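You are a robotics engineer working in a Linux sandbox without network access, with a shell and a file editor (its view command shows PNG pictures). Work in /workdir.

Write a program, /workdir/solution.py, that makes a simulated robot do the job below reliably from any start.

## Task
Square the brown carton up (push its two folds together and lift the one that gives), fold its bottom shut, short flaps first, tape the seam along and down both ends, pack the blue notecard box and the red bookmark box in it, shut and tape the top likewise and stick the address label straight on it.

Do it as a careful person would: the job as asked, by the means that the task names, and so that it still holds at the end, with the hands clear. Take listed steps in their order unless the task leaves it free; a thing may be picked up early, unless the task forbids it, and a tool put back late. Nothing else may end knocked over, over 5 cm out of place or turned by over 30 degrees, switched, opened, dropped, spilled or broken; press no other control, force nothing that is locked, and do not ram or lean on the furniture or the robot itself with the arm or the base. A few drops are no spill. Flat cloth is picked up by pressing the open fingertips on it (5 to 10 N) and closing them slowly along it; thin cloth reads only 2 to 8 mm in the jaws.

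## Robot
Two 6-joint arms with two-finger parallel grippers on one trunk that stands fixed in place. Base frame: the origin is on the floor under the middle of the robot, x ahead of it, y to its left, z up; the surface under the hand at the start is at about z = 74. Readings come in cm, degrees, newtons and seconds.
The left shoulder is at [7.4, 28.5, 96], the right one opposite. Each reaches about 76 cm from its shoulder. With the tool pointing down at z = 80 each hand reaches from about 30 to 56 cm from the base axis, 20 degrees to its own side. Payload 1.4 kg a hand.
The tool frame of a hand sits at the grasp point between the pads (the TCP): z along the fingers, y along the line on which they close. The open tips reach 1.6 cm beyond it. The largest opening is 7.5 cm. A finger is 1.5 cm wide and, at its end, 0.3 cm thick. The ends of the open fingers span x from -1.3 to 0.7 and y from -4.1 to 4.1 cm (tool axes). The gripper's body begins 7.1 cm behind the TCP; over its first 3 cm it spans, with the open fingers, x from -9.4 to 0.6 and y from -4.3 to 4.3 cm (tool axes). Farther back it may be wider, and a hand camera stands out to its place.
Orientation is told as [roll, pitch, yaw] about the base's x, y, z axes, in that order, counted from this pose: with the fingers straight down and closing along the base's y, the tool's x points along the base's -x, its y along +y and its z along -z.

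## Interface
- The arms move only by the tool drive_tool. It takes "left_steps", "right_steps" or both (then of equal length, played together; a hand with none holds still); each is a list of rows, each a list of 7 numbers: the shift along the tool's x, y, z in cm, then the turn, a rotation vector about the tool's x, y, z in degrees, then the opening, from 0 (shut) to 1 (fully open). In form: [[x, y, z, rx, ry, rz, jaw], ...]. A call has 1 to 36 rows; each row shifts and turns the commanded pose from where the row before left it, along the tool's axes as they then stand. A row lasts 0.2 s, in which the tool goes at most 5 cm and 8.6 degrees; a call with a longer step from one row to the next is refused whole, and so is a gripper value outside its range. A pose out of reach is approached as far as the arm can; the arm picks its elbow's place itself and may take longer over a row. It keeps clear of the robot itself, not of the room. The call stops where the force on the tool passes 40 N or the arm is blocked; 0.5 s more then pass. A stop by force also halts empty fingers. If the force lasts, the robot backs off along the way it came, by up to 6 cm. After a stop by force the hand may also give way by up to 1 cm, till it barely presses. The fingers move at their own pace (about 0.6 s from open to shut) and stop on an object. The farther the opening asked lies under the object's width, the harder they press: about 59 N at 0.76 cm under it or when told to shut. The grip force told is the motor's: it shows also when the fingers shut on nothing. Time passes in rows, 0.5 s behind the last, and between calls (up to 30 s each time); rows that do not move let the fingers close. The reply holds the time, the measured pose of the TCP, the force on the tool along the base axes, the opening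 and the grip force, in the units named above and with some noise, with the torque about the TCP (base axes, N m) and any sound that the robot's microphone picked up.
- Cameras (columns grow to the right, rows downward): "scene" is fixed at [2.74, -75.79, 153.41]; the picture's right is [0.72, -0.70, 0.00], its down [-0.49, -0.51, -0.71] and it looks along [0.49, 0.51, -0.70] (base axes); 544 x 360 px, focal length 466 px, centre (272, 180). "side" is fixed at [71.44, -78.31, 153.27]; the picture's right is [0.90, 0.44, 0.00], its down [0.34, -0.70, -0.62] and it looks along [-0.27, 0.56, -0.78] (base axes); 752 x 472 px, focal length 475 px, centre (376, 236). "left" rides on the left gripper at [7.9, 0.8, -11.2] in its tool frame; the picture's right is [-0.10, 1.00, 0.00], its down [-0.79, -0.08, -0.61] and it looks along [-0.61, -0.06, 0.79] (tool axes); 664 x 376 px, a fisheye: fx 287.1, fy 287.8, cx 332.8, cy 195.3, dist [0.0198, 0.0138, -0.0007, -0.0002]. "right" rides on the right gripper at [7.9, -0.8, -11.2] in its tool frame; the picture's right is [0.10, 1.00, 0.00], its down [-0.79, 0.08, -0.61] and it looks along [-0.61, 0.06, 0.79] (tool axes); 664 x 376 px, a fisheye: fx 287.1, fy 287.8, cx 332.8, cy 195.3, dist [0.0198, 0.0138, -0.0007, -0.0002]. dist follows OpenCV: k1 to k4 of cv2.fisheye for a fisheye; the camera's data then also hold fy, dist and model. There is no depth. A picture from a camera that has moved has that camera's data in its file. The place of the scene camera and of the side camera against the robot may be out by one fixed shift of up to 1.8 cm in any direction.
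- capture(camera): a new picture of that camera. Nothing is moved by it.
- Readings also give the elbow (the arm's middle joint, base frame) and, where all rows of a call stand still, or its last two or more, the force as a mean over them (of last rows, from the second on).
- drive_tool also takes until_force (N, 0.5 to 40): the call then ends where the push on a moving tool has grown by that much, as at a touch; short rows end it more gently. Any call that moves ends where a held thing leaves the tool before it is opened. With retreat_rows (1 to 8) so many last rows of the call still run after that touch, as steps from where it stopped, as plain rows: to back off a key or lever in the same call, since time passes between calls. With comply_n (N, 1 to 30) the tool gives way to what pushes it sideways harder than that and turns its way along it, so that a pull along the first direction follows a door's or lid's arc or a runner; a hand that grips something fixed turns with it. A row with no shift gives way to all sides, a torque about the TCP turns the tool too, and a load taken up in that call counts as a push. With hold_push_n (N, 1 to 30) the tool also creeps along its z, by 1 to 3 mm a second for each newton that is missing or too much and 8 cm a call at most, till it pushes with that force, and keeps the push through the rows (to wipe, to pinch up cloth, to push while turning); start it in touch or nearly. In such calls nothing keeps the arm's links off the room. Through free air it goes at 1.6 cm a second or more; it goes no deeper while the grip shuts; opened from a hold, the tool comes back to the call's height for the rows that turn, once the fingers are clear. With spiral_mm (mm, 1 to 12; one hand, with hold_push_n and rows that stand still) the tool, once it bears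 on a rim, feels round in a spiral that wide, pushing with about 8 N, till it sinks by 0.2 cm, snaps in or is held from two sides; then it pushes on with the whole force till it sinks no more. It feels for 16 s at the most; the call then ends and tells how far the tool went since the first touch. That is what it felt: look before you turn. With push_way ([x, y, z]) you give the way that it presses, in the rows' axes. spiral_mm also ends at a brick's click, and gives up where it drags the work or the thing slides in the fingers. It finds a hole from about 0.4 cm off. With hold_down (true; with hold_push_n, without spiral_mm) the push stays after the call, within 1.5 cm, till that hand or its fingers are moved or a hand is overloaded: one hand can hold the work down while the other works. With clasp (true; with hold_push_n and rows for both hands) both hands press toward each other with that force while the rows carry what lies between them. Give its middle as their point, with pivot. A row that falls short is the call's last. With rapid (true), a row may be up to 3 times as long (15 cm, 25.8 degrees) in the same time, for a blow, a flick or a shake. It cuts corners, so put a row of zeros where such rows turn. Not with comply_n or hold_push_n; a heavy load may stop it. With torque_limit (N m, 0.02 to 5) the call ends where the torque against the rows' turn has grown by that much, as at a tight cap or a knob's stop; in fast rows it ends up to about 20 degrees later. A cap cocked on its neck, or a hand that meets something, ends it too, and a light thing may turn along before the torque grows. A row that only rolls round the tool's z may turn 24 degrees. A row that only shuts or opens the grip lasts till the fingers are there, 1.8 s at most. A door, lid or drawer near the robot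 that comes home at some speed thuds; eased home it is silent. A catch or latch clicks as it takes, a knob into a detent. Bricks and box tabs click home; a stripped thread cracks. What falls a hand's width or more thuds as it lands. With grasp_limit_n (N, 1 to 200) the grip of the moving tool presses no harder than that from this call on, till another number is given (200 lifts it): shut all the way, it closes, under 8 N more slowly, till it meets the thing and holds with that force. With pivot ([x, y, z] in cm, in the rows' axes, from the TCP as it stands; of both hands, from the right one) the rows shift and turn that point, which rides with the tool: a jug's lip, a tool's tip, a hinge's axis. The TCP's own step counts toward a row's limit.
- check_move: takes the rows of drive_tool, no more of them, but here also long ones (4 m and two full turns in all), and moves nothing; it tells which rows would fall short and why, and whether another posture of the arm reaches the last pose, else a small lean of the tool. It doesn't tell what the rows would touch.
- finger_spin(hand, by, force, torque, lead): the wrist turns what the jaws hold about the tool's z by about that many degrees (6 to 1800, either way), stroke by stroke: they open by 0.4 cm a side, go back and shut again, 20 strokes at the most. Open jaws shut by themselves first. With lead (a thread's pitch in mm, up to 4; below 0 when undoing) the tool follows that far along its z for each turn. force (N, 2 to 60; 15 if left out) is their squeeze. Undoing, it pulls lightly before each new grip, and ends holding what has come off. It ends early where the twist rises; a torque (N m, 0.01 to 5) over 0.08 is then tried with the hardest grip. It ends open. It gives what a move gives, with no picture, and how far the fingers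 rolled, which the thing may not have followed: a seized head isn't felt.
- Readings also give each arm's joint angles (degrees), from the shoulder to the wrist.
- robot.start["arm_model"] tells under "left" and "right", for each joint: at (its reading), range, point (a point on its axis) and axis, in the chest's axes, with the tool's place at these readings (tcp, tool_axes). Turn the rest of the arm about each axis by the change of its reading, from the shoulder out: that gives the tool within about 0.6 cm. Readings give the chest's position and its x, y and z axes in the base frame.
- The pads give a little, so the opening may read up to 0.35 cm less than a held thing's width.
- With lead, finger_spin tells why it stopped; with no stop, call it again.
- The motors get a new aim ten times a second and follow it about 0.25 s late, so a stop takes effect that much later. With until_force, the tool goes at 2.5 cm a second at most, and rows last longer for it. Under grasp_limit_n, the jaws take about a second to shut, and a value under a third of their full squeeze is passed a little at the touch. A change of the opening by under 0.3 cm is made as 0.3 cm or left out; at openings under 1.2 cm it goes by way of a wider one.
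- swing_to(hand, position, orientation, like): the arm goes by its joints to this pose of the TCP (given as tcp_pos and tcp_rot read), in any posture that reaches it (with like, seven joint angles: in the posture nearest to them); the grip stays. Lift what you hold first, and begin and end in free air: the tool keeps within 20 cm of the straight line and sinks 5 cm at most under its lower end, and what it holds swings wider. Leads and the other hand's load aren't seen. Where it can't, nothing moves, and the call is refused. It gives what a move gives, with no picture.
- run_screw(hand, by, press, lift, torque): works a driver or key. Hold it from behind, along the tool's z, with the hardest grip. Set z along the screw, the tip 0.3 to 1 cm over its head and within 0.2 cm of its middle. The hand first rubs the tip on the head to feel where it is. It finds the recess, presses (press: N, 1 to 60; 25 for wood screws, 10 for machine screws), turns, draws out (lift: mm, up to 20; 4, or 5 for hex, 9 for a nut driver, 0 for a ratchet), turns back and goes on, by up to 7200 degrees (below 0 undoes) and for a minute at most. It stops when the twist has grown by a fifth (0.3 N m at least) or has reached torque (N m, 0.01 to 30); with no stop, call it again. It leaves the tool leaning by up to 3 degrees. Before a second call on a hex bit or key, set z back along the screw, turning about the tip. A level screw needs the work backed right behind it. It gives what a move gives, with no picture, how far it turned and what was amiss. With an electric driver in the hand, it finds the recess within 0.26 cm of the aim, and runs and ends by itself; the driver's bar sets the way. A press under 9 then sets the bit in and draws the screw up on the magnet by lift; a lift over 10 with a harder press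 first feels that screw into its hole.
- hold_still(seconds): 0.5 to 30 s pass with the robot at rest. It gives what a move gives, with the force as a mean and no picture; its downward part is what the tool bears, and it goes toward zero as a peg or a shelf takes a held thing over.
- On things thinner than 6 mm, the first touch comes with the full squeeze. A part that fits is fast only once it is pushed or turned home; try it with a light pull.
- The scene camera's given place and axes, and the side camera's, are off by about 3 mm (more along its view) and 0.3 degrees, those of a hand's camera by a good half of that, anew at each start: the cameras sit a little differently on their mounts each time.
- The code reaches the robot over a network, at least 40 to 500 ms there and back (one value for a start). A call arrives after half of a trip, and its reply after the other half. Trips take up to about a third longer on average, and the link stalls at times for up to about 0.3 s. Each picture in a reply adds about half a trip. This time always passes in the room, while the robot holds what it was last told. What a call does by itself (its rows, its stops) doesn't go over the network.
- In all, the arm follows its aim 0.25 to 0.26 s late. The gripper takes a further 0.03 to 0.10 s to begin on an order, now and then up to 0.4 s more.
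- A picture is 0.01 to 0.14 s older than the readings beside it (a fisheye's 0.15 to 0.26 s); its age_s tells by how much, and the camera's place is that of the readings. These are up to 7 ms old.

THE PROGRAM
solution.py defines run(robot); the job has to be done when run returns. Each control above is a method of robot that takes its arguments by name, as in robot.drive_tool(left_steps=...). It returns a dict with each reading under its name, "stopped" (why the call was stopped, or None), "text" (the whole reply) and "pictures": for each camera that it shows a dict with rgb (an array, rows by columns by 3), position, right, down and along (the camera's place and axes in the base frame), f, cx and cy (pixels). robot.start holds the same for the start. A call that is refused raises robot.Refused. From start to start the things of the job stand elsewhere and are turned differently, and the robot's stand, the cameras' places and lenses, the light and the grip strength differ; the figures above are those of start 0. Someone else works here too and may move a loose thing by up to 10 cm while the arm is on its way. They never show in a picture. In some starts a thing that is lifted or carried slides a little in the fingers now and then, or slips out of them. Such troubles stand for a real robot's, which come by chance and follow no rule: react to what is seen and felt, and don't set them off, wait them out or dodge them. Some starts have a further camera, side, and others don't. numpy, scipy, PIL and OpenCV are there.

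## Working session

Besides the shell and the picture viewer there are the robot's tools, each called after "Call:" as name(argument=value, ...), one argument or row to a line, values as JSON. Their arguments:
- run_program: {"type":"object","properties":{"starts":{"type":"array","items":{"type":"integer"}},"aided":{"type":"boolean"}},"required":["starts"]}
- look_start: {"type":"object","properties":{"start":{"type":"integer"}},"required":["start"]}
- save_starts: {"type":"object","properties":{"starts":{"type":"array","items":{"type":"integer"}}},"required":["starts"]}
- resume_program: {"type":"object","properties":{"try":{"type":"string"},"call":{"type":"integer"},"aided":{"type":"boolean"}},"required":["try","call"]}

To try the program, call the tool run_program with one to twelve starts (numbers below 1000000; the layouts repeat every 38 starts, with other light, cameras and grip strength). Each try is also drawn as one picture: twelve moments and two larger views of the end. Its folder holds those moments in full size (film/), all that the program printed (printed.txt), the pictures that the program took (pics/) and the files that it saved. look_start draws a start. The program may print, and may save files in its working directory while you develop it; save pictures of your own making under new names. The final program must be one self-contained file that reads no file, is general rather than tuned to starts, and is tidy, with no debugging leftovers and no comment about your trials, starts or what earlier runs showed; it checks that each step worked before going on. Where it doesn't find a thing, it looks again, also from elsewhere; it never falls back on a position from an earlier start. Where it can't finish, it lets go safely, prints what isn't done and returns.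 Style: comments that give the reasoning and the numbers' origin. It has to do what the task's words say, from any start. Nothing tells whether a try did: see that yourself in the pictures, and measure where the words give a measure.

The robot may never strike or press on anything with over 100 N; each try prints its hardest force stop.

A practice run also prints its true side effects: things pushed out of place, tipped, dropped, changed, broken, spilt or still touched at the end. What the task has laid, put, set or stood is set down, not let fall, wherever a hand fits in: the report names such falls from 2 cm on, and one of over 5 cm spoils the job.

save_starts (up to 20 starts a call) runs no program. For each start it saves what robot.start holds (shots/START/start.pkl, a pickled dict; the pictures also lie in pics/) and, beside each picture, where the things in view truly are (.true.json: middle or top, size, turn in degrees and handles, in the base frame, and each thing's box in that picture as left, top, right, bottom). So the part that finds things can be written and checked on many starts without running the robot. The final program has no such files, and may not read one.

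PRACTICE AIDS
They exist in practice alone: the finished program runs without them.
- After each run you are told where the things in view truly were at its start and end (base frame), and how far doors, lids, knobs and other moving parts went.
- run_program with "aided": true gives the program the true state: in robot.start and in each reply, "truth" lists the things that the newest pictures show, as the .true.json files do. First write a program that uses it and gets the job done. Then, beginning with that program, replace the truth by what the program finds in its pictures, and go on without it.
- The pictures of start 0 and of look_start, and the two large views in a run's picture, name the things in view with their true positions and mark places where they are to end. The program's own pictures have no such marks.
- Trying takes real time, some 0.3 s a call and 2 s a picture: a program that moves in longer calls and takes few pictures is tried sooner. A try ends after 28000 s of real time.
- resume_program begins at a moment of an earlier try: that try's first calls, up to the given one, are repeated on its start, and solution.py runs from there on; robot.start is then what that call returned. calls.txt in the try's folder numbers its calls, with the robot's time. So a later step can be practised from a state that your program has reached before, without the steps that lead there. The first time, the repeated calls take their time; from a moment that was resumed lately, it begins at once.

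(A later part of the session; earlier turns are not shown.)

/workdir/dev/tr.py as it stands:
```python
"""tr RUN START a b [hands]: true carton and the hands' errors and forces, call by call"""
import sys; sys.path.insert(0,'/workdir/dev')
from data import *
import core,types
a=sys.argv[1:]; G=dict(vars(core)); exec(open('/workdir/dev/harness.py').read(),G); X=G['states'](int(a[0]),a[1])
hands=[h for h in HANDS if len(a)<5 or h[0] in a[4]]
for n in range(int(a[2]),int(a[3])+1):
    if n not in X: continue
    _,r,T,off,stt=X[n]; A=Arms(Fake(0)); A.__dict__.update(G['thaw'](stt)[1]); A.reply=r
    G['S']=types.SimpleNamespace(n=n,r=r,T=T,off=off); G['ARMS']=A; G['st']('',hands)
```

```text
truly, at the start (base frame, cm): brown carton middle [31.4, -11.2, 74.2], turned -74.0 degrees; blue notecard box middle [38.3, 11.3, 75.6], turned 95.0 degrees; brown carton inside top [27.4, -12.4, 81.6], turned -74.0 degrees; red bookmark box middle [29.6, 25.5, 75.3], turned 134.0 degrees; address label middle [52.0, 12.9, 81.5], turned -98.0 degrees; brown carton left wall middle [30.5, -8.0, 74.8], turned to 2.0 degrees (shut 90.0, open 0.0); brown carton left bottom flap middle [22.7, -10.3, 74.8], turned to 0.0 degrees (shut 90.0, open 0.0); brown carton left top flap middle [38.3, -5.8, 74.8], turned to 0.0 degrees (shut 90.0, open 0.0); brown carton front bottom flap middle [23.3, -13.6, 74.2], turned to 0.0 degrees (shut 90.0, open 0.0); brown carton front top flap middle [39.6, -8.8, 74.2], turned to 0.0 degrees (shut 90.0, open 0.0); brown carton back wall middle [35.5, -25.1, 75.1], turned to 178.0 degrees (shut 90.0, open 0.0); brown carton back bottom flap middle [27.3, -27.5, 75.1], turned to 0.0 degrees (shut 90.0, open 0.0); brown carton back top flap middle [43.7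, -22.7, 75.1], turned to 0.0 degrees (shut 90.0, open 0.0); brown carton right wall middle [36.4, -28.2, 74.4], turned to 2.0 degrees (shut 90.0, open 0.0); brown carton right bottom flap middle [28.6, -30.5, 74.4], turned to -0.0 degrees (shut 90.0, open 0.0); label feeder middle [55.4, 12.4, 77.7], turned -98.0 degrees
truly, at the end (base frame, cm): brown carton middle [50.4, -12.4, 79.0], turned -51.0 degrees; address label middle [42.1, -19.0, 84.0], turned -142.0 degrees; red tape gun middle [39.4, -47.4, 76.9], turned 10.0 degrees; brown carton back wall middle [39.1, -22.0, 79.0], turned to 91.5 degrees (shut 90.0, open 0.0); brown carton back top flap middle [41.9, -19.7, 83.8], turned to 90.3 degrees (shut 90.0, open 0.0); brown carton back bottom flap middle [41.9, -19.7, 74.2], turned to 90.0 degrees (shut 90.0, open 0.0); brown carton right top flap middle [49.1, -22.7, 83.4], turned to 90.0 degrees (shut 90.0, open 0.0); brown carton left top flap middle [40.4, -11.7, 83.4], turned to 90.0 degrees (shut 90.0, open 0.0); brown carton left wall middle [38.0, -8.9, 79.0], turned to 88.5 degrees (shut 90.0, open 0.0); brown carton right wall middle [51.5, -25.5, 79.0], turned to 88.5 degrees (shut 90.0, open 0.0); brown carton front top flap middle [47.5, -14.7, 83.8], turned to 90.2 degrees (shut 90.0, open 0.0)
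truly, parts that move: brown carton left wall turns from 90 (shut) to 0 (open) degrees: 2 at the start, 2 to 101.2 on the way, 88.5 at the end; brown carton left bottom flap turns from 90 (shut) to 0 (open) degrees: 0 at the start, -18.1 to 141.7 on the way, 89.7 at the end; brown carton left top flap turns from 90 (shut) to 0 (open) degrees: 0 at the start, -18.8 to 143 on the way, 90 at the end; brown carton front bottom flap turns from 90 (shut) to 0 (open) degrees: 0 at the start, -0.8 to 90.3 on the way, 90 at the end; brown carton front top flap turns from 90 (shut) to 0 (open) degrees: 0 at the start, -14.6 to 90.3 on the way, 90.2 at the end; brown carton back wall turns from 90 (shut) to 0 (open) degrees: 178 at the start, 78.8 to 178 on the way, 91.5 at the end; brown carton back bottom flap turns from 90 (shut) to 0 (open) degrees: 0 at the start, -27.2 to 90.3 on the way, 90 at the end; brown carton back top flap turns from 90 (shut) to 0 (open) degrees: 0 at the start, -0.2 to 90.3 on the way, 90.3 at the end

start 114: the program ran to its end; ended at 1509 s after 688 calls; force stops 0; side effects: none; picture: runs/106_start114/film.png
truly, at the start (base frame, cm): brown carton middle [43.9, -27.5, 74.2], turned -121.0 degrees; blue notecard box middle [33.1, -6.1, 75.6], turned -93.0 degrees; brown carton inside top [40.3, -25.3, 81.6], turned -121.0 degrees; red bookmark box middle [37.6, 1.2, 75.3], turned -94.0 degrees; address label middle [51.3, -4.9, 81.5], turned -54.0 degrees; brown carton back bottom flap middle [29.1, -35.5, 75.1], turned to 0.0 degrees (shut 90.0, open 0.0); brown carton front bottom flap middle [36.6, -23.1, 74.2], turned to 0.0 degrees (shut 90.0, open 0.0); brown carton left bottom flap middle [38.6, -20.5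, 74.8], turned to 0.0 degrees (shut 90.0, open 0.0); brown carton right bottom flap middle [27.7, -38.4, 74.4], turned to -0.0 degrees (shut 90.0, open 0.0); brown carton back wall middle [36.4, -39.9, 75.1], turned to 178.0 degrees (shut 90.0, open 0.0); brown carton left wall middle [45.6, -24.7, 74.8], turned to 2.0 degrees (shut 90.0, open 0.0); brown carton right wall middle [34.7, -42.7, 74.4], turned to 2.0 degrees (shut 90.0, open 0.0); brown carton back top flap middle [43.7, -44.3, 75.1], turned to 0.0 degrees (shut 90.0, open 0.0); brown carton front top flap middle [51.2, -31.9, 74.2], turned to 0.0 degrees (shut 90.0, open 0.0); brown carton left top flap middle [52.5, -28.9, 74.8], turned to 0.0 degrees (shut 90.0, open 0.0); brown carton right top flap middle [41.6, -46.9, 74.4], turned to -0.0 degrees (shut 90.0, open 0.0)
truly, at the end (base frame, cm): brown carton middle [47.7, -22.5, 79.0], turned -62.0 degrees; address label middle [38.4, -27.9, 84.0], turned -151.0 degrees; brown carton back wall middle [34.8, -29.9, 79.0], turned to 91.5 degrees (shut 90.0, open 0.0); brown carton back top flap middle [38.0, -28.1, 83.8], turned to 90.3 degrees (shut 90.0, open 0.0); brown carton right top flap middle [44.5, -32.3, 83.4], turned to 90.0 degrees (shut 90.0, open 0.0); brown carton left top flap middle [37.9, -20.0, 83.4], turned to 90.0 degrees (shut 90.0, open 0.0); brown carton front top flap middle [44.4, -24.2, 83.8], turned to 90.2 degrees (shut 90.0, open 0.0); brown carton right wall middle [46.3, -35.6, 79.0], turned to 88.5 degrees (shut 90.0, open 0.0); brown carton left wall middle [36.1, -16.8, 79.0], turned to 88.5 degrees (shut 90.0, open 0.0); teal stream sample card middle [45.1, 58.2, 75.7], turned -89.0 degrees; red tape gun middle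 [44.4, -62.7, 76.9], turned 10.0 degrees
truly, parts that move: brown carton back bottom flap turns from 90 (shut) to 0 (open) degrees: 0 at the start, -14.4 to 90.3 on the way, 90 at the end; brown carton front bottom flap turns from 90 (shut) to 0 (open) degrees: 0 at the start, -0.9 to 90.3 on the way, 90 at the end; brown carton left bottom flap turns from 90 (shut) to 0 (open) degrees: 0 at the start, -18 to 142.2 on the way, 89.7 at the end; brown carton right bottom flap turns from 90 (shut) to 0 (open) degrees: -0 at the start, -0.2 to 145.7 on the way, 89.7 at the end; brown carton back wall turns from 90 (shut) to 0 (open) degrees: 178 at the start, 79.1 to 178 on the way, 91.5 at the end; brown carton left wall turns from 90 (shut) to 0 (open) degrees: 2 at the start, 2 to 100.9 on the way, 88.5 at the end; brown carton right wall turns from 90 (shut) to 0 (open) degrees: 2 at the start, 2 to 100.9 on the way, 88.5 at the end; brown carton back top flap turns from 90 (shut) to 0 (open) degrees: 0 at the start, -0.6 to 90.3 on the way, 90.3 at the end

start 115: the program ran to its end; ended at 1277 s after 605 calls; force stops 0; side effects: none; picture: runs/106_start115/film.png
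truly, at the start (base frame, cm): brown carton middle [40.4, -1.1, 74.2], turned -124.0 degrees; blue notecard box middle [37.5, 29.6, 75.6], turned -178.0 degrees; brown carton inside top [36.9, 1.2, 81.6], turned -124.0 degrees; red bookmark box middle [24.0, 18.7, 75.3], turned -161.0 degrees; address label middle [47.8, 21.2, 81.5], turned -59.0 degrees; brown carton back bottom flap middle [25.2, -8.3, 75.1], turned to 0.0 degrees (shut 90.0, open 0.0); brown carton right bottom flap middle [23.7, -11.2, 74.4], turned to -0.0 degrees (shut 90.0, open 0.0); brown carton back wall middle [32.3, -13.1, 75.1], turned to 178.0 degrees (shut 90.0, open 0.0); brown carton front bottom flap middle [33.4, 3.7, 74.2], turned to 0.0 degrees (shut 90.0, open 0.0); brown carton right wall middle [30.4, -15.8, 74.4], turned to 2.0 degrees (shut 90.0, open 0.0); brown carton left bottom flap middle [35.6, 6.1, 74.8], turned to 0.0 degrees (shut 90.0, open 0.0); label feeder middle [50.8, 23.0, 77.7], turned -59.0 degrees; brown carton left wall middle [42.3, 1.6, 74.8], turned to 2.0 degrees (shut 90.0, open 0.0); brown carton back top flap middle [39.3, -17.9, 75.1], turned to 0.0 degrees (shut 90.0, open 0.0); brown carton front top flap middle [47.5, -5.9, 74.2], turned to 0.0 degrees (shut 90.0, open 0.0); brown carton left top flap middle [49.0, -3.0, 74.8], turned to 0.0 degrees (shut 90.0, open 0.0)
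truly, at the end (base frame, cm): brown carton middle [49.4, -12.9, 79.0], turned -48.0 degrees; address label middle [41.4, -20.5, 84.0], turned -138.0 degrees; red tape gun middle [39.2, -42.8, 76.9], turned 9.0 degrees; brown carton back wall middle [38.7, -23.1, 79.0], turned to 91.5 degrees (shut 90.0, open 0.0); brown carton back top flap middle [41.4, -20.7, 83.8], turned to 90.2 degrees (shut 90.0, open 0.0); brown carton left top flap middle [39.4, -12.8, 83.4], turned to 89.9 degrees (shut 90.0, open 0.0); brown carton right top flap middle [48.7, -23.2, 83.4], turned to 89.9 degrees (shut 90.0, open 0.0); brown carton left wall middle [36.9, -10.1, 79.0], turned to 88.5 degrees (shut 90.0, open 0.0); brown carton front top flap middle [46.7, -15.4, 83.8], turned to 90.2 degrees (shut 90.0, open 0.0); brown carton right wall middle [51.2, -25.9, 79.0], turned to 88.5 degrees (shut 90.0, open 0.0)
truly, parts that move: brown carton back bottom flap turns from 90 (shut) to 0 (open) degrees: 0 at the start, -24.4 to 90.3 on the way, 90 at the end; brown carton right bottom flap turns from 90 (shut) to 0 (open) degrees: -0 at the start, -1.5 to 145.9 on the way, 89.7 at the end; brown carton back wall turns from 90 (shut) to 0 (open) degrees: 178 at the start, 78.6 to 178 on the way, 91.5 at the end; brown carton front bottom flap turns from 90 (shut) to 0 (open) degrees: 0 at the start, -0.4 to 90.3 on the way, 90 at the end; brown carton right wall turns from 90 (shut) to 0 (open) degrees: 2 at the start, 2 to 101.4 on the way, 88.5 at the end; brown carton left bottom flap turns from 90 (shut) to 0 (open) degrees: 0 at the start, -18.8 to 144 on the way, 89.7 at the end; brown carton left wall turns from 90 (shut) to 0 (open) degrees: 2 at the start, 2 to 101.4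 on the way, 88.5 at the end; brown carton back top flap turns from 90 (shut) to 0 (open) degrees: 0 at the start, -0.5 to 90.3 on the way, 90.2 at the end

start 116: the program ran to its end; ended at 1445 s after 715 calls; force stops 0; side effects: none; picture: runs/106_start116/film.png
truly, at the start (base frame, cm): brown carton middle [41.3, -8.2, 74.2], turned -99.0 degrees; blue notecard box middle [36.7, 18.8, 75.6], turned -68.0 degrees; brown carton inside top [37.1, -7.6, 81.6], turned -99.0 degrees; red bookmark box middle [45.1, 33.6, 75.3], turned -93.0 degrees; address label middle [57.6, 18.1, 81.5], turned -97.0 degrees; brown carton left bottom flap middle [33.8, -3.8, 74.8], turned to 0.0 degrees (shut 90.0, open 0.0); brown carton front bottom flap middle [32.9, -6.9, 74.2], turned to 0.0 degrees (shut 90.0, open 0.0); brown carton left wall middle [41.8, -5.0, 74.8], turned to 2.0 degrees (shut 90.0, open 0.0); brown carton back bottom flap middle [30.7, -21.3, 75.1], turned to 0.0 degrees (shut 90.0, open 0.0); brown carton back wall middle [39.1, -22.5, 75.1], turned to 178.0 degrees (shut 90.0, open 0.0); brown carton left top flap middle [49.8, -6.2, 74.8], turned to 0.0 degrees (shut 90.0, open 0.0); brown carton front top flap middle [49.7, -9.5, 74.2], turned to 0.0 degrees (shut 90.0, open 0.0); brown carton right wall middle [38.6, -25.8, 74.4], turned to 2.0 degrees (shut 90.0, open 0.0); brown carton back top flap middle [47.5, -23.8, 75.1], turned to 0.0 degrees (shut 90.0, open 0.0); label feeder middle [61.1, 17.6, 77.7], turned -97.0 degrees; red tape gun middle [44.5, -42.6, 76.9], turned 10.0 degrees
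truly, at the end (base frame, cm): brown carton middle [48.4, -12.9, 79.0], turned -50.0 degrees; address label middle [39.7, -19.9, 84.0], turned -140.0 degrees; brown carton back wall middle [37.4, -22.8, 79.0], turned to 91.5 degrees (shut 90.0, open 0.0); brown carton back top flap middle [40.2, -20.4, 83.8], turned to 90.3 degrees (shut 90.0, open 0.0); red tape gun middle [44.3, -42.8, 76.9], turned 10.0 degrees; brown carton right top flap middle [47.4, -23.2, 83.4], turned to 90.0 degrees (shut 90.0, open 0.0); brown carton left top flap middle [38.4, -12.5, 83.4], turned to 90.0 degrees (shut 90.0, open 0.0); brown carton back bottom flap middle [40.2, -20.4, 74.2], turned to 90.0 degrees (shut 90.0, open 0.0); brown carton left wall middle [36.0, -9.7, 79.0], turned to 88.5 degrees (shut 90.0, open 0.0); brown carton right wall middle [49.8, -26.0, 79.0], turned to 88.5 degrees (shut 90.0, open 0.0); brown carton front top flap middle [45.6, -15.3, 83.8], turned to 90.3 degrees (shut 90.0, open 0.0)
truly, parts that move: brown carton left bottom flap turns from 90 (shut) to 0 (open) degrees: 0 at the start, -18.6 to 143.4 on the way, 89.7 at the end; brown carton front bottom flap turns from 90 (shut) to 0 (open) degrees: 0 at the start, -0.9 to 90.3 on the way, 90 at the end; brown carton left wall turns from 90 (shut) to 0 (open) degrees: 2 at the start, 2 to 102.9 on the way, 88.5 at the end; brown carton back bottom flap turns from 90 (shut) to 0 (open) degrees: 0 at the start, -11.2 to 90.3 on the way, 90 at the end; brown carton back wall turns from 90 (shut) to 0 (open) degrees: 178 at the start, 77.1 to 178 on the way, 91.5 at the end; brown carton left top flap turns from 90 (shut) to 0 (open) degrees: 0 at the start, -18.7 to 142.5 on the way, 90 at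 the end; brown carton front top flap turns from 90 (shut) to 0 (open) degrees: 0 at the start, -15.3 to 90.3 on the way, 90.3 at the end; brown carton right wall turns from 90 (shut) to 0 (open) degrees: 2 at the start, 2 to 102.9 on the way, 88.5 at the end

start 117: the program ran to its end; ended at 1373 s after 654 calls; force stops 0; side effects: none; picture: runs/106_start117/film.png
truly, at the start (base frame, cm): brown carton middle [33.5, -18.4, 74.2], turned -72.0 degrees; blue notecard box middle [39.8, 6.4, 75.6], turned 78.0 degrees; brown carton inside top [29.5, -19.7, 81.6], turned -72.0 degrees; red bookmark box middle [31.7, 23.0, 75.3], turned -78.0 degrees; address label middle [55.0, 1.7, 81.5], turned -60.0 degrees; brown carton left wall middle [32.4, -15.3, 74.8], turned to 2.0 degrees (shut 90.0, open 0.0); brown carton front bottom flap middle [25.4, -21.1, 74.2], turned to 0.0 degrees (shut 90.0, open 0.0); brown carton left bottom flap middle [24.7, -17.8, 74.8], turned to 0.0 degrees (shut 90.0, open 0.0); brown carton back wall middle [38.1, -32.1, 75.1], turned to 178.0 degrees (shut 90.0, open 0.0); brown carton back bottom flap middle [30.0, -34.8, 75.1], turned to 0.0 degrees (shut 90.0, open 0.0); brown carton front top flap middle [41.6, -15.7, 74.2], turned to 0.0 degrees (shut 90.0, open 0.0); brown carton left top flap middle [40.1, -12.7, 74.8], turned to 0.0 degrees (shut 90.0, open 0.0); brown carton right wall middle [39.1, -35.2, 74.4], turned to 2.0 degrees (shut 90.0, open 0.0); brown carton back top flap middle [46.1, -29.4, 75.1], turned to 0.0 degrees (shut 90.0, open 0.0); brown carton right bottom flap middle [31.4, -37.8, 74.4], turned to -0.0 degrees (shut 90.0, open 0.0); brown carton right top flap middle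 [46.8, -32.6, 74.4], turned to -0.0 degrees (shut 90.0, open 0.0)
truly, at the end (base frame, cm): brown carton middle [48.5, -14.7, 79.0], turned -50.0 degrees; address label middle [41.0, -22.2, 84.0], turned -140.0 degrees; brown carton back wall middle [37.5, -24.7, 79.0], turned to 91.6 degrees (shut 90.0, open 0.0); brown carton back top flap middle [40.3, -22.3, 83.8], turned to 90.2 degrees (shut 90.0, open 0.0); brown carton left top flap middle [38.5, -14.3, 83.4], turned to 89.9 degrees (shut 90.0, open 0.0); brown carton right top flap middle [47.5, -25.1, 83.4], turned to 89.9 degrees (shut 90.0, open 0.0); brown carton left wall middle [36.1, -11.6, 79.0], turned to 88.4 degrees (shut 90.0, open 0.0); red tape gun middle [44.6, -53.1, 76.9], turned 10.0 degrees; brown carton front top flap middle [45.7, -17.1, 83.8], turned to 90.2 degrees (shut 90.0, open 0.0); brown carton right wall middle [50.0, -27.8, 79.0], turned to 88.4 degrees (shut 90.0, open 0.0)
truly, parts that move: brown carton left wall turns from 90 (shut) to 0 (open) degrees: 2 at the start, 2 to 101 on the way, 88.4 at the end; brown carton front bottom flap turns from 90 (shut) to 0 (open) degrees: 0 at the start, -0.5 to 90.3 on the way, 90 at the end; brown carton left bottom flap turns from 90 (shut) to 0 (open) degrees: 0 at the start, -28.8 to 145.8 on the way, 89.7 at the end; brown carton back wall turns from 90 (shut) to 0 (open) degrees: 178 at the start, 79 to 178 on the way, 91.6 at the end; brown carton back bottom flap turns from 90 (shut) to 0 (open) degrees: 0 at the start, -23.5 to 90.3 on the way, 90 at the end; brown carton front top flap turns from 90 (shut) to 0 (open) degrees: 0 at the start, -14.7 to 90.3 on the way, 90.2 at the end; brown carton left top flap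 turns from 90 (shut) to 0 (open) degrees: 0 at the start, -18.4 to 136.4 on the way, 89.9 at the end; brown carton right wall turns from 90 (shut) to 0 (open) degrees: 2 at the start, 2 to 101 on the way, 88.4 at the end

start 118: the program ran to its end; ended at 1297 s after 640 calls; force stops 0; side effects: none; picture: runs/106_start118/film.png
truly, at the start (base frame, cm): blue notecard box middle [42.9, 15.6, 75.6], turned -149.0 degrees; brown carton inside top [43.8, -5.1, 81.6], turned -112.0 degrees; red bookmark box middle [44.6, 31.0, 75.3], turned 113.0 degrees; address label middle [54.5, 13.6, 81.5], turned -62.0 degrees; brown carton back bottom flap middle [34.4, -17.0, 75.1], turned to 0.0 degrees (shut 90.0, open 0.0); brown carton front bottom flap middle [39.8, -3.5, 74.2], turned to 0.0 degrees (shut 90.0, open 0.0); brown carton left bottom flap middle [41.4, -0.7, 74.8], turned to 0.0 degrees (shut 90.0, open 0.0); brown carton back wall middle [42.3, -20.2, 75.1], turned to 178.0 degrees (shut 90.0, open 0.0); brown carton left wall middle [49.0, -3.7, 74.8], turned to 2.0 degrees (shut 90.0, open 0.0); brown carton back top flap middle [50.2, -23.3, 75.1], turned to 0.0 degrees (shut 90.0, open 0.0); brown carton front top flap middle [55.6, -9.9, 74.2], turned to 0.0 degrees (shut 90.0, open 0.0); brown carton left top flap middle [56.5, -6.7, 74.8], turned to 0.0 degrees (shut 90.0, open 0.0); label feeder middle [57.6, 15.2, 77.7], turned -62.0 degrees; red tape gun middle [44.5, -42.6, 76.9], turned 10.0 degrees
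truly, at the end (base frame, cm): brown carton middle [48.6, -12.6, 79.0], turned -51.0 degrees; address label middle [40.2, -19.7, 84.0], turned -141.0 degrees; brown carton back wall middle [37.3, -22.4, 79.0], turned to 91.6 degrees (shut 90.0, open 0.0); brown carton back top flap middle [40.2, -20.0, 83.8], turned to 90.3 degrees (shut 90.0, open 0.0); red tape gun middle [44.7, -42.7, 76.9], turned 10.0 degrees; brown carton right top flap middle [47.3, -22.9, 83.4], turned to 89.9 degrees (shut 90.0, open 0.0); brown carton back bottom flap middle [40.2, -20.0, 74.2], turned to 90.0 degrees (shut 90.0, open 0.0); brown carton left top flap middle [38.6, -12.0, 83.4], turned to 89.9 degrees (shut 90.0, open 0.0); brown carton right wall middle [49.7, -25.7, 79.0], turned to 88.4 degrees (shut 90.0, open 0.0); brown carton left wall middle [36.1, -9.2, 79.0], turned to 88.4 degrees (shut 90.0, open 0.0); brown carton front top flap middle [45.7, -15.0, 83.8], turned to 90.2 degrees (shut 90.0, open 0.0)
truly, parts that move: brown carton back bottom flap turns from 90 (shut) to 0 (open) degrees: 0 at the start, -25.3 to 90.3 on the way, 90 at the end; brown carton front bottom flap turns from 90 (shut) to 0 (open) degrees: 0 at the start, -0.7 to 90.3 on the way, 90 at the end; brown carton left bottom flap turns from 90 (shut) to 0 (open) degrees: 0 at the start, -17.7 to 143.6 on the way, 89.7 at the end; brown carton back wall turns from 90 (shut) to 0 (open) degrees: 178 at the start, 78.8 to 178 on the way, 91.6 at the end; brown carton left wall turns from 90 (shut) to 0 (open) degrees: 2 at the start, 2 to 101.2 on the way, 88.4 at the end; brown carton back top flap turns from 90 (shut) to 0 (open) degrees: 0 at the start, -0.3 to 90.4 on the way, 90.3 at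 the end; brown carton front top flap turns from 90 (shut) to 0 (open) degrees: 0 at the start, -15.3 to 90.4 on the way, 90.2 at the end; brown carton left top flap turns from 90 (shut) to 0 (open) degrees: 0 at the start, -17.4 to 140.1 on the way, 89.9 at the end
```

```bash
cd /workdir && cat lg; ./lg 106 | grep -v " seen " | grep -v "^offset" | sed -E 's/ =[0-9]+@[0-9]+//g' | awk 'NF' | cut -c1-220
```

```text
#!/bin/bash
# lg [run[:start]...]: logs, without the sounds
[ -z "$1" ] && set -- $(ls /workdir/runs | tail -1 | cut -d_ -f1)
for r in "$@"; do s=${r#*:}; [ "$s" = "$r" ] && s='*'; for d in /workdir/runs/$(printf %03d $((10#${r%:*})))_start$s; do echo "--- $(basename $d)"
sed -E 's/dz-?0.00 //; s/ th90//; s/np.float64//g; s/ [BT]:-?0,-?0,-?0,-?0//g; s/ B:90,90,90,90//; s/-0\.0([] ,])/0\1/g; s/0\.0([] ])/0\1/g; s/ gun true-believed/ g/; s/([0-9])\.([] ])/\1\2/g; s/ cpu=[0-9]+//; s/^== ([0-9]+) [a-z_]+: call ([0-9]+) t=.*/=\1@\2/; s/  +/ /g' $d/log.txt | cut -c1-200 | awk '/HEARD (rip|snap)/{next} /^=[0-9]/{h=h" "$0;next} {if(h)print h;h="";print} END{if(h)print h}'; done; done
--- 106_start101
> #105 carry blue by travel 0 lb44-label@5:0 lb44-label f@7:0.0
 #393 STOP stopped in row 6 (left hand): the held thing left the tool; the commanded pose is now the measured one
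Trying again: stopped in row 6 (left hand): the held thing left the tool; the commanded pose is now the measured one
> label [0.3 3.3 5.0] turn0.4 tilt0 z[84.0, 84.0]
--- 106_start104
> #87 carry blue by travel -0.1 lb47-label@5:-0.1 lb47-label f@7:0.6
 #126 STOP stopped in row 7 (left hand): the force on the tool passed its limit at 40 N (the readings are from after the stop); the commanded pose is now the measured one
 #159 SHORT left hand out of reach, approached as far as the arm can row 2 (row 2: the arm would meet the other arm; short by 2.4 cm and 1.0 degrees)
Looking again: the fingers have missed the flap
Trying again: the carton does not stand
 #186 SHORT left hand out of reach, approached as far as the arm can row 4 (row 4: the arm would meet the other arm; short by 1.7 cm and 2.0 degrees)
> label [0.5 3.7 5.0] turn-0.6 tilt0 z[83.9, 84.0]
--- 106_start108
> label [-0.4 2.7 5.0] turn2.2 tilt0 z[84.0, 84.0]
--- 106_start110
Trying again: the blue notecard box has been moved
> label [0.1 3.2 5.0] turn-0.3 tilt0 z[83.9, 84.0]
--- 106_start111
> #87 carry blue by travel -0.1 lb47-label@6:-0.1 lb46-red boo@7:1.4
> label [-0.2 3.5 5.0] turn-0.2 tilt0 z[84.0, 84.0]
--- 106_start112
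Trying again: the red bookmark box has been moved
> label [0 3.6 5.0] turn-0.6 tilt0 z[84.0, 84.0]
--- 106_start113
 #114 STOP stopped in row 14 (left hand): the force on the tool passed its limit at 42 N (the readings are from after the stop); the commanded pose is now the measured one
 #115 STOP stopped in row 18 (left hand): the force on the tool passed its limit at 40 N (the readings are from after the stop); the commanded pose is now the measured one
Trying again: the blue notecard box has been moved
> label [0.3 3.2 5.0] turn-1.1 tilt0 z[83.9, 84.0]
--- 106_start114
> label [-0.2 3.3 5.0] turn0.5 tilt0 z[83.9, 84.0]
--- 106_start115
> #462 carry tape by travel 0 rb61-carton@10:0 rb10-wally@0:3.6
> #499 carry tape by travel 0 rb61-carton@5:0 rb10-wally@16:3.5
> label [-0.1 3.6 5.0] turn-0.1 tilt0 z[84.0, 84.0]
--- 106_start116
 #70 STOP stopped in row 14 (right hand): the held thing left the tool; the commanded pose is now the measured one
Trying again: stopped in row 14 (right hand): the held thing left the tool; the commanded pose is now the measured one
> label [0.5 3.8 5.0] turn-0.3 tilt0 z[83.9, 84.0]
--- 106_start117
 #102 SHORT right hand out of reach, approached as far as the arm can row 13 (row 13: the arm would meet the robot's body; short by 0.4 cm and 0 degrees)
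 #103 SHORT right hand out of reach, approached as far as the arm can row 1 (row 1: the arm would meet the robot's body; short by 0.9 cm and 0 degrees)
 #116 SHORT right hand out of reach, approached as far as the arm can row 9 (row 9: the arm would meet the robot's body; short by 0.7 cm and 0 degrees)
 #117 SHORT right hand out of reach, approached as far as the arm can row 1 (row 1: the arm would meet the robot's body; short by 0.6 cm and 0 degrees)
> label [-0.6 3.2 5.0] turn-0.6 tilt0 z[83.9, 84.0]
--- 106_start118
> label [0 3.5 5.0] turn-0.5 tilt0 z[83.9, 84.0]
```

```bash
cd /workdir && ./lg 106:104 | head -14; python3 dev/tr.py 106 104 120 132 | cut -c1-190;  python3 dev/tr.py 106 113 110 118 | cut -c1-190; cat src/60_square.py
```

```text
--- 106_start104
offset [-0.5 0.1 0]
 =0@56 =1@56
> #87 carry blue by travel -0.1 lb47-label@5:-0.1 lb47-label f@7:0.6
 =2@92
 #126 STOP stopped in row 7 (left hand): the force on the tool passed its limit at 40 N (the readings are from after the stop); the commanded pose is now the measured one
 #143 seen [34.4 -18.2 81.3] hd109 c81 [0 0 0 0] m0.98 | [34.1 -18.4 81.5] hd109 sh78
 =3@143
 #156 seen [42.5 -25.8 81.1] hd110 c73 [0 0 0 0] m0.98 | [42.4 -25.9 81.2] hd109 sh70
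 #159 SHORT left hand out of reach, approached as far as the arm can row 2 (row 2: the arm would meet the other arm; short by 2.4 cm and 1.0 degrees)
Looking again: the fingers have missed the flap
 #177 seen [43.1 -25.5 81.0] hd110 c71 [0 0 0 0] m0.99 | [43.0 -25.8 81.2] hd110 sh69 B:0,-0,0,1
Trying again: the carton does not stand
 #186 SHORT left hand out of reach, approached as far as the arm can row 4 (row 4: the arm would meet the other arm; short by 1.7 cm and 2.0 degrees)
#120  c[36.7 -24.9 74.6] hd111 dz0.02 th0 sh2 B:0,-0,0,0 T:0,-0,0,0 L e[0.0 -0.2 -0.3] F[-0.2 0.5 1.2] w0.0 R e[-0.1 -0.0 -0.2] F[-0.3 0.0 1.1] w0.0
#121  c[36.7 -24.9 74.6] hd111 dz0.02 th0 sh2 B:0,-0,0,0 T:0,-0,0,0 L e[0.0 -0.2 -0.3] F[-0.2 0.5 1.2] w0.0 R e[-0.1 -0.0 -0.2] F[-0.3 0.0 1.1] w0.0
#122  c[36.7 -24.9 74.6] hd111 dz0.02 th0 sh2 B:0,-0,0,0 T:0,-0,0,0 L e[0.0 -0.2 -0.3] F[-0.2 0.5 1.2] w0.0 R e[-0.1 -0.0 -0.2] F[-0.3 0.0 1.1] w0.0
#123  c[36.7 -24.9 74.6] hd111 dz0.02 th0 sh2 B:0,-0,0,0 T:0,-0,0,0 L e[0.0 -0.2 -0.3] F[-0.2 0.5 1.1] w0.0 R e[0.0 0.1 0.1] F[-0.1 0.1 -0.3] w1.0
#124  c[36.7 -24.9 74.6] hd111 dz0.02 th0 sh2 B:0,-0,0,0 T:0,-0,0,0 L e[-0.1 -0.2 -0.3] F[-0.3 2.1 2.4] w0.0 R e[0.0 0.0 0.2] F[-0.1 0.1 -0.4] w1.0
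#125  c[36.7 -24.9 74.6] hd111 dz0.02 th0 sh2 B:0,-0,0,0 T:0,-0,0,0 L e[-0.5 0.4 0.1] F[1.0 -3.2 -5.5] w0.0 R e[0.2 -0.3 0.2] F[-0.1 0.7 -2.9] w1.0
#126  c[36.9 -25.2 74.6] hd111 dz0.02 th0 sh2 B:0,-0,0,0 T:0,0,0,0 L e[-0.4 1.1 0.2] F[5.7 -18.1 -10.1] w0.0 R e[0.7 -1.2 0.3] F[-4.3 13.4 -4.2] w1.0
#127  c[34.6 -19.6 81.6] hd110 dz0.01 th0 sh77 B:0,-0,0,0 T:0,0,0,0 L e[-0.1 0.7 0.0] F[2.0 -7.6 -6.7] w0.0 R e[-0.3 0.5 0.1] F[-0.3 1.0 -3.5] w1.0
#128  c[34.0 -17.8 81.8] hd110 dz0.02 th0 sh92 B:0,-0,0,0 T:0,0,0,0 L e[-0.1 0.7 0.1] F[1.4 -6.3 -7.0] w0.0 R e[-0.2 0.2 -0.2] F[0.0 0.1 -4.8] w1.0
#129  c[33.7 -17.1 81.5] hd110 dz-0.00 th0 sh97 B:0,-0,0,0 T:0,0,0,0 L e[-0.2 0.1 -0.5] F[-0.3 2.1 3.1] w0.0 R e[-0.2 0.3 -0.3] F[0.3 -0.5 -5.3] w1.0
#130  c[33.7 -17.1 81.5] hd110 dz-0.00 th0 sh98 B:0,-0,0,0 T:0,0,0,0 L e[-0.0 -0.2 0.1] F[-0.1 0.2 -1.0] w0.0 R e[-0.2 0.3 -0.3] F[0.3 -0.7 -5.3] w1.0
#131  c[33.7 -17.1 81.5] hd110 dz-0.00 th0 sh98 B:0,-0,0,0 T:0,0,0,0 L e[-0.1 -0.1 -0.1] F[0.1 0.1 0.7] w0.0 R e[-0.2 0.3 -0.3] F[0.3 -0.7 -5.3] w1.0
#132  c[33.2 -15.8 81.5] hd109 dz0.00 th0 sh101 B:0,-0,0,0 T:0,0,0,0 L e[-0.1 -0.0 -0.0] F[0.1 0.1 0.6] w0.0 R e[-0.2 0.4 0.2] F[0.2 -1.0 -0.0] w1.0
#110  c[35.0 -13.1 74.6] hd101 dz0.02 th0 sh2 B:0,-0,0,0 T:0,-0,0,0 L e[0.0 -0.0 -0.2] F[-0.1 0.2 1.0] w0.0 R e[0.2 0.3 -0.0] F[-0.4 -0.6 1.1] w0.0
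#111  c[35.0 -13.1 74.6] hd101 dz0.02 th0 sh2 B:0,-0,0,0 T:0,-0,0,0 L e[0.0 -0.0 -0.2] F[-0.1 0.2 1.0] w0.0 R e[-0.2 0.1 0.1] F[0.2 -0.1 0.0] w1.0
#112  c[35.0 -13.1 74.6] hd101 dz0.02 th0 sh2 B:0,-0,0,0 T:0,-0,0,0 L e[-0.1 -0.1 -0.2] F[-0.8 2.4 3.3] w0.0 R e[-0.2 0.1 0.1] F[0.1 -0.0 -0.0] w1.0
#113  c[35.0 -13.1 74.6] hd101 dz0.02 th0 sh2 B:0,-0,0,0 T:0,-0,0,0 L e[-0.5 0.3 0.1] F[2.1 -4.6 -8.1] w0.0 R e[0.3 -0.1 0.3] F[-0.6 0.7 -3.3] w1.0
#114  c[34.8 -11.7 74.6] hd99 dz0.02 th0 sh2 B:0,-0,0,0 T:0,-0,0,0 L e[-0.7 2.1 -0.1] F[7.4 -27.1 -22.3] w0.0 R e[0.1 0.4 0.2] F[-2.6 11.2 -2.1] w1.0
#115  c[35.2 -12.8 74.7] hd100 dz0.02 th0 sh2 B:0,-0,0,0 T:0,-0,0,0 L e[-0.2 0.4 0.1] F[4.1 -10.8 -13.1] w0.0 R e[4.0 -14.9 -12.0] F[4.3 21.7 19.8] w1.0
#116  c[34.8 -14.5 74.6] hd98 dz0.02 th0 sh2 B:0,0,0,0 T:0,-0,0,0 L e[0.2 -1.3 0.8] F[0.1 0.7 -0.5] w0.0 R e[0.1 0.6 -0.7] F[-0.6 -0.2 -2.4] w1.0
#117  c[34.8 -14.5 74.6] hd98 dz0.02 th0 sh2 B:0,0,0,0 T:0,-0,0,0 L e[-0.1 -0.2 0.0] F[-0.2 1.4 1.0] w0.0 R e[0.3 -0.5 -1.5] F[-0.3 -0.1 -2.5] w1.0
#118  c[34.8 -14.5 74.6] hd98 dz0.02 th0 sh2 B:0,0,0,0 T:0,-0,0,0 L e[0.0 0.1 -0.7] F[0.2 0.5 7.9] w0.0 R e[0.4 -0.5 -1.5] F[-0.3 -0.1 -2.6] w1.0


# ---------------------------------------------------------------- squaring the carton up

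# Up to this corner angle the right fold lies low enough to be met along the table.
NEARLY_FLAT = 10


def opened(flat, corner):
    """The lying tube at another corner angle, its lower wall where it was."""
    return lying_carton(flat.place + level(flat.yaw) * WIDTH / 2 * (cos(flat.corner) - cos(corner)), flat.yaw, corner)


# Ways to hold the hands at the folds: the slant against the carton's length, and the roll. Slanted,
# the left hand has its body on the side away from the wall that is going to rise before it.
AT_FOLDS = {"left": [(180, -90), (180, 90), (155, 90), (205, -90)], "right": list(product((-20, 0, 20), (90, -90)))}


def on_fold(flat, hand, style, corner, push=0.0, lift=2.0):
    """The left fingertips against the left fold; the right fold in the notch of the right ones.

    The right hand pushes along the short wall, which keeps the fold in the notch, and lifts it with
    the 2 N that the four creases take.
    """
    d, lower = level(flat.yaw), flat.walls()[0][3]
    out, onwards = Z * sin(corner) - d * cos(corner), Z * cos(corner) + d * sin(corner)
    force, (slant, roll) = lift * onwards - push * out, style
    if hand == "left":
        turn = pointing(flat.yaw + slant, np.interp(corner, (40, 80), (33, 38)), roll)
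        return tips_at(lower + d * LENGTH / 2, turn, 0, -d * (force @ d) - (2 + 0.1 * push) * Z)
    tilt = np.interp(corner, (30, 70, 90, 120), (35, 52, 45, 30))
    return tips_at(lower - d * LENGTH / 2 + (WIDTH - 0.1) * out, pointing(flat.yaw + slant, tilt, roll), 0.13, force)


def together(poses):
    """From a list of both hands' aims to each hand's list."""
    return {hand: [pose[hand] for pose in poses] for hand in poses[0]}


def beside_fold(flat, hand, style, height):
    aim = on_fold(flat, hand, style, flat.corner * (flat.corner > NEARLY_FLAT))
    return Aim(aim.place + level(flat.yaw) * (2 if hand == "left" else -2) + height * Z, aim.turn, aim.jaw)


def ease_at_fold(work, flat, hand, style):
    way = [beside_fold(flat, hand, style, height) for height in (0, 2.5, 5)]
    way += [on_fold(flat, hand, style, corner) for corner in ((30, 70, 90, 115, 140) if hand == "right" else ())]
    yield min(work.ease(flat, **{hand: way}), work.over_table(way[0].tip) - 1)
    # The robot keeps its commands clear of the trunk, and they lie well beyond the fold.
    yield gaps_to(work.arms.commanded_balls(hand, [on_fold(flat, hand, style, 7, 17)]), []).min() + 2


def leaning_wall(flat):
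    """The left wall with its flaps when the tube is leant over farthest."""
    (middle, *_), (along, *_), (inward, *_) = opened(flat, 140).walls()
    return Box(middle, np.c_[along, inward, cross(along, inward)], vec(WIDTH / 2, CARD / 2, CREASE[0] + FLAP[0]))


def square_up(work, push):
    arms, flat, d = work.arms, work.carton, level(work.carton.yaw)
    styles = {hand: choose("square the carton up", AT_FOLDS[hand],
                           lambda style: ease_at_fold(work, flat, hand, style)) for hand in HANDS}

    def ways(steps, hands=HANDS):
        return {hand: [on_fold(flat, hand, styles[hand], *step) for step in steps] for hand in hands}

    def corner_felt():
        span = arms.measured("right").tip - arms.measured("left").tip + LENGTH * d
        return np.degrees(np.arctan2(span[2], -span @ d))

    work.travel(**{hand: beside_fold(flat, hand, styles[hand], 5) for hand in HANDS})
    # The tips slide up to the folds on the table, so that they meet both layers.
    arms.move(step=1.5, **{hand: replace(beside_fold(flat, hand, styles[hand], -0.1), force=-2 * Z) for hand in HANDS})
    arms.move(step=0.7, **ways([(flat.corner, 2, 0)] if flat.corner > NEARLY_FLAT else [(0, 2, -2), (0, 12, -2)]))
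    # The flat carton buckles at about 14 N, and then takes less and less.
    steps = [(3, 12, 0), (7, push, 0.5), (15, push, 1), (25, 11, 2), (40, 8, 2), (55, 6, 2), (70, 5, 2)]
    # Short of upright, the tube would slide off to the left as soon as that hand leaves.
    for lift in (1.5, 4, 7):
        arms.move(step=0.8, turn=3, **ways([step for step in steps if step[0] > corner_felt() - 3] + [(90, 6, lift)]))
        if corner_felt() > 86:
            break
    # The soft left arm has given way a little, and the tube with it.
    flat = flat.slid(np.clip((arms.measured("left").tip - arms.aim["left"].tip) @ d, 0, 2) * d)
    work.note(opened(flat, corner_felt()))
    check(work.carton.corner > 86, "the folds do not give")
    arms.move(left=beside_fold(opened(flat, FLAT), "left", styles["left"], 2), **ways([(93, 7, 1.5)], ["right"]))
    work.rest("left")
    # The creases spring back by about 50 degrees, so the tube is leant over as far as it goes.
    arms.move(step=0.8, turn=3, **ways([(100, 7, 1.5), (115, 6, 1.5), (128, 4, 1.5), (140, 3, 1.5), (130, 1, 0),
                                        (115, 0, 0), (100, 0, 0)], ["right"]))
    arms.move(right=arms.aim["right"].shifted(5 * Z))
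    work.note(opened(flat, 80))


def tipped(place, yaw, angle, corner):
    """The tube with its near end raised from lying (0 degrees) to standing (90)."""
    d = level(yaw)
    return Carton(place, turned(d * angle) @ np.c_[d, Z, cross(d, Z)], corner)


def raising(lying, standing):
    """The carton on its way from lying to standing, 2.5 cm clear of the table."""
    way = []
    for k in np.linspace(0, 1, 7):
        place = lying.place + k * (standing.place - lying.place)
        place[2] = TABLE + 2.5 + (standing.place[2] - TABLE) * sin(90 * k) + (lying.place[2] - TABLE) * cos(90 * k)
        way.append(replace(tipped(place, lying.yaw + k * wrap(standing.yaw - lying.yaw), 90 * k, lying.corner),
                           upper=lying.upper))
    return way


# Ways to pinch a flap for raising: the hand, its slant off the tube's axis, its droop, and how far
# along the flap it goes towards its own side.
PINCHES = [("left", 55, 20, 0), ("left", 55, 35, 5), ("left", 70, 35, 5), ("right", 55, 20, 0)]


def pinching_long(carton, pinch, lying, jaw=0):
    """On the uppermost flap at the near end, from the hand's own side.

    As far as the tube is lying, the fingers droop against the flap, to keep the hand off the trunk.
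    That leaves the flap bent out by 8 degrees, which the standing pose allows for.
    """
    (hand, slant, droop, along), (d, n, u) = pinch, carton.turn.T
    side, droop = d if hand == "left" else -d, 8 + lying * (droop - 8)
    point = carton.walls()[0][2] - (CREASE[2] + FLAP[2] - 2.5) * u + along * side
    return tips_at(point, axes((u * cos(droop) - n * sin(droop)) * cos(slant) - side * sin(slant), side), jaw)


def taking_long(lying, pinch):
    on = pinching_long(lying, pinch, 1, 0.5)
    return [on.shifted(1.5 * Z - 5 * lying.turn[:, 2]), on]


def room_to_pinch(work, lying):
    return roomiest(PINCHES, lambda pinch: work.ease(lying, **{pinch[0]: taking_long(lying, pinch)}))[1]


def standing_way(pinch, lying, standing):
    """Aims for: the open fingers off the flap, on it, the raising, setting down, drawing off."""
    poses = raising(lying, standing)
    way = [pinching_long(pose, pinch, k) for pose, k in zip(poses, np.linspace(1, 0, len(poses)))]
    last = way[-1].shifted(-2.6 * Z)
    return [*taking_long(lying, pinch), *way, last, replace(last, jaw=0.5).backed(6)]


def stand_up(work, place_for):
    """Raise the lying tube by a long flap and stand it at place_for(work, a further rating)."""
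    if room_to_pinch(work, work.carton) < -0.3:
        slide(work, "raise the carton", product(work.edge + np.arange(9, 28, 2), range(-28, -2, 3), range(70, 120, 10)),
              lambda tube: [room_to_pinch(work, tube) + 0.5])
    arms, lying = work.arms, work.carton

    def pinch_for(standing):
        def rate(pinch):
            way = standing_way(pinch, lying, standing)
            # Where the flap is taken is not up to the place, so that counts only where it is tight.
            yield 3 * work.ease(without=["carton"], **{pinch[0]: way[:3]}) + 2
            yield work.ease(without=["carton"], **{pinch[0]: way[3:]})

        return roomiest(PINCHES, rate)

    standing = place_for(work, lambda place: (work.passage(raising(lying, place)), pinch_for(place)[1]))
    pinch = pinch_for(standing)[0]
    hand, (off, on, *way, down, away) = pinch[0], standing_way(pinch, lying, standing)
    work.travel(**{hand: off})
    arms.move(**{hand: on})
    check(0.05 < arms.grip(hand, 0) < 1, "the fingers have missed the flap")
    arms.load[hand] = Load(1.0, (lying.place - on.place) @ on.turn)
    arms.move(turn=5, **{hand: way})
    arms.move(step=1, **{hand: down})
    arms.load[hand] = Load()
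    arms.grip(hand, 0.5)
    arms.move(**{hand: away})
    # The lower long wall is now the near one.
    work.note(replace(standing, corner=180 - lying.corner))


def pressing(carton, spots, force=0.0, before=None):
    """Shut fingertips on spots on top of the carton. The table holds it back with half of their force."""
    aims, top = {}, carton.box().corners()[:, 2].max() - 0.2
    for hand, (spot, turn) in spots.items():
        point = carton.place + carton.turn @ spot
        pull = np.zeros(3) if before is None else point - before.place - before.turn @ spot
        pull = 0.5 * pull / max(np.linalg.norm(pull), 0.3)
        aims[hand] = tips_at(vec(*point[:2], top), turn, 0, force * (pull - Z))
    return aims


def sliding(carton, goal, share=1.0):
    change = vec(*(goal.place - carton.place)[:2], wrap(goal.yaw - carton.yaw))
    return [carton.slid(k * change) for k in np.linspace(0, share, 7)]


def drags(carton, goal):
    """Ways to drag the carton towards the goal: one hand can only shift it, two can also turn it.

    The pads' rubber touches only while the fingers tilt by under 30 degrees, and the pull adds a few.
    """
    single = [(sliding(carton, goal), {"right": (np.zeros(3), pointing(20, tilt))}) for tilt in (10, 24)]
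    double, inside = [], np.abs(carton.box().half - 2.8)
    for share, far, across, tilt in product((1, 0.6, 0.3), (13, 9), (90, 115, 65, 140), (18, 24)):
        way = sliding(carton, goal, share)
        spot = np.clip(far * level(across) @ way[3].turn, -inside, inside)
        double.append((way, {"left": (spot, pointing(-50, tilt)), "right": (-spot, pointing(35, 20))}))
    if abs(wrap(goal.yaw - carton.yaw)) < 1:
        return single + double
    return double + drags(carton, laid(carton, *goal.place[:2], carton.yaw))[:2]


def drag(work, goal):
    """Drag the flat or the shut carton towards the goal."""
    arms, carton = work.arms, work.carton

    def rate(choice):
        yield work.passage(choice[0]) + 1
        yield work.ease(carton, **together([pressing(pose, choice[1]) for pose in choice[0]]))

    way, spots = choose("drag the carton", drags(carton, goal), rate)
    work.travel(**{hand: aim.shifted(5 * Z) for hand, aim in pressing(carton, spots).items()})
    # Slowly, as the arms are stiff along their fingers and the carton may not lie quite flat.
    check(arms.move(step=0.6, **together([pressing(carton, spots, force) for force in (0, 6)])),
          "the carton does not lie flat")
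    arms.move(step=1, **together([pressing(pose, spots, 6, before) for before, pose in zip(way, way[1:])]))
    # Friction holds the soft arms back by a centimetre or two, which is added to their aims.
    arms.move(step=1, **{hand: arms.aim[hand].shifted((arms.aim[hand].tip - arms.measured(hand).tip) * (1, 1, 0))
                         for hand in spots})
    arms.move(**{hand: [aim, aim.shifted(6 * Z)] for hand, aim in pressing(way[-1], spots).items()})
    work.note(way[-1])


def bring_flat(work):
    """Drag the flat carton to where both hands can square it up and one can then raise it."""
    def rooms_at(flat):
        tube = opened(flat, 80)
        yield work.gap_round(flat) + 1
        yield min(apart(leaning_wall(flat), box) for box in work.boxes("table", "carton")) + 0.5
        yield work.over_table(flat.place) - 3
        for hand in HANDS:
            yield roomiest(AT_FOLDS[hand], partial(ease_at_fold, work, flat, hand), ample=3)[1]
        # A tube that lies too near the trunk to be raised can still be slid off between both hands.
        yield max(room_to_pinch(work, tube) + 1, min(1.5, least(rooms_to_clasp(work, [tube, tube]))))

    def rate(goal):
        yield work.passage(sliding(flat, goal)) + 1
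        yield from rooms_at(goal)

    for drags_left in range(5, -1, -1):
        flat = work.find(work.carton, work.look_at("right", work.carton.place, 38) + work.picture(*work.eyes.fixed))
        now = least(rooms_at(flat))
        if now > 0.3 * drags_left or not drags_left:
            return
        spots = product(work.edge + np.arange(6, 30, 2.5), range(-34, -8, 3), (*range(60, 125, 10), flat.yaw))
        goal, room = best_place(flat, spots, rate, ample=3)
        if now > room - 0.8:
            return
        drag(work, goal)
```

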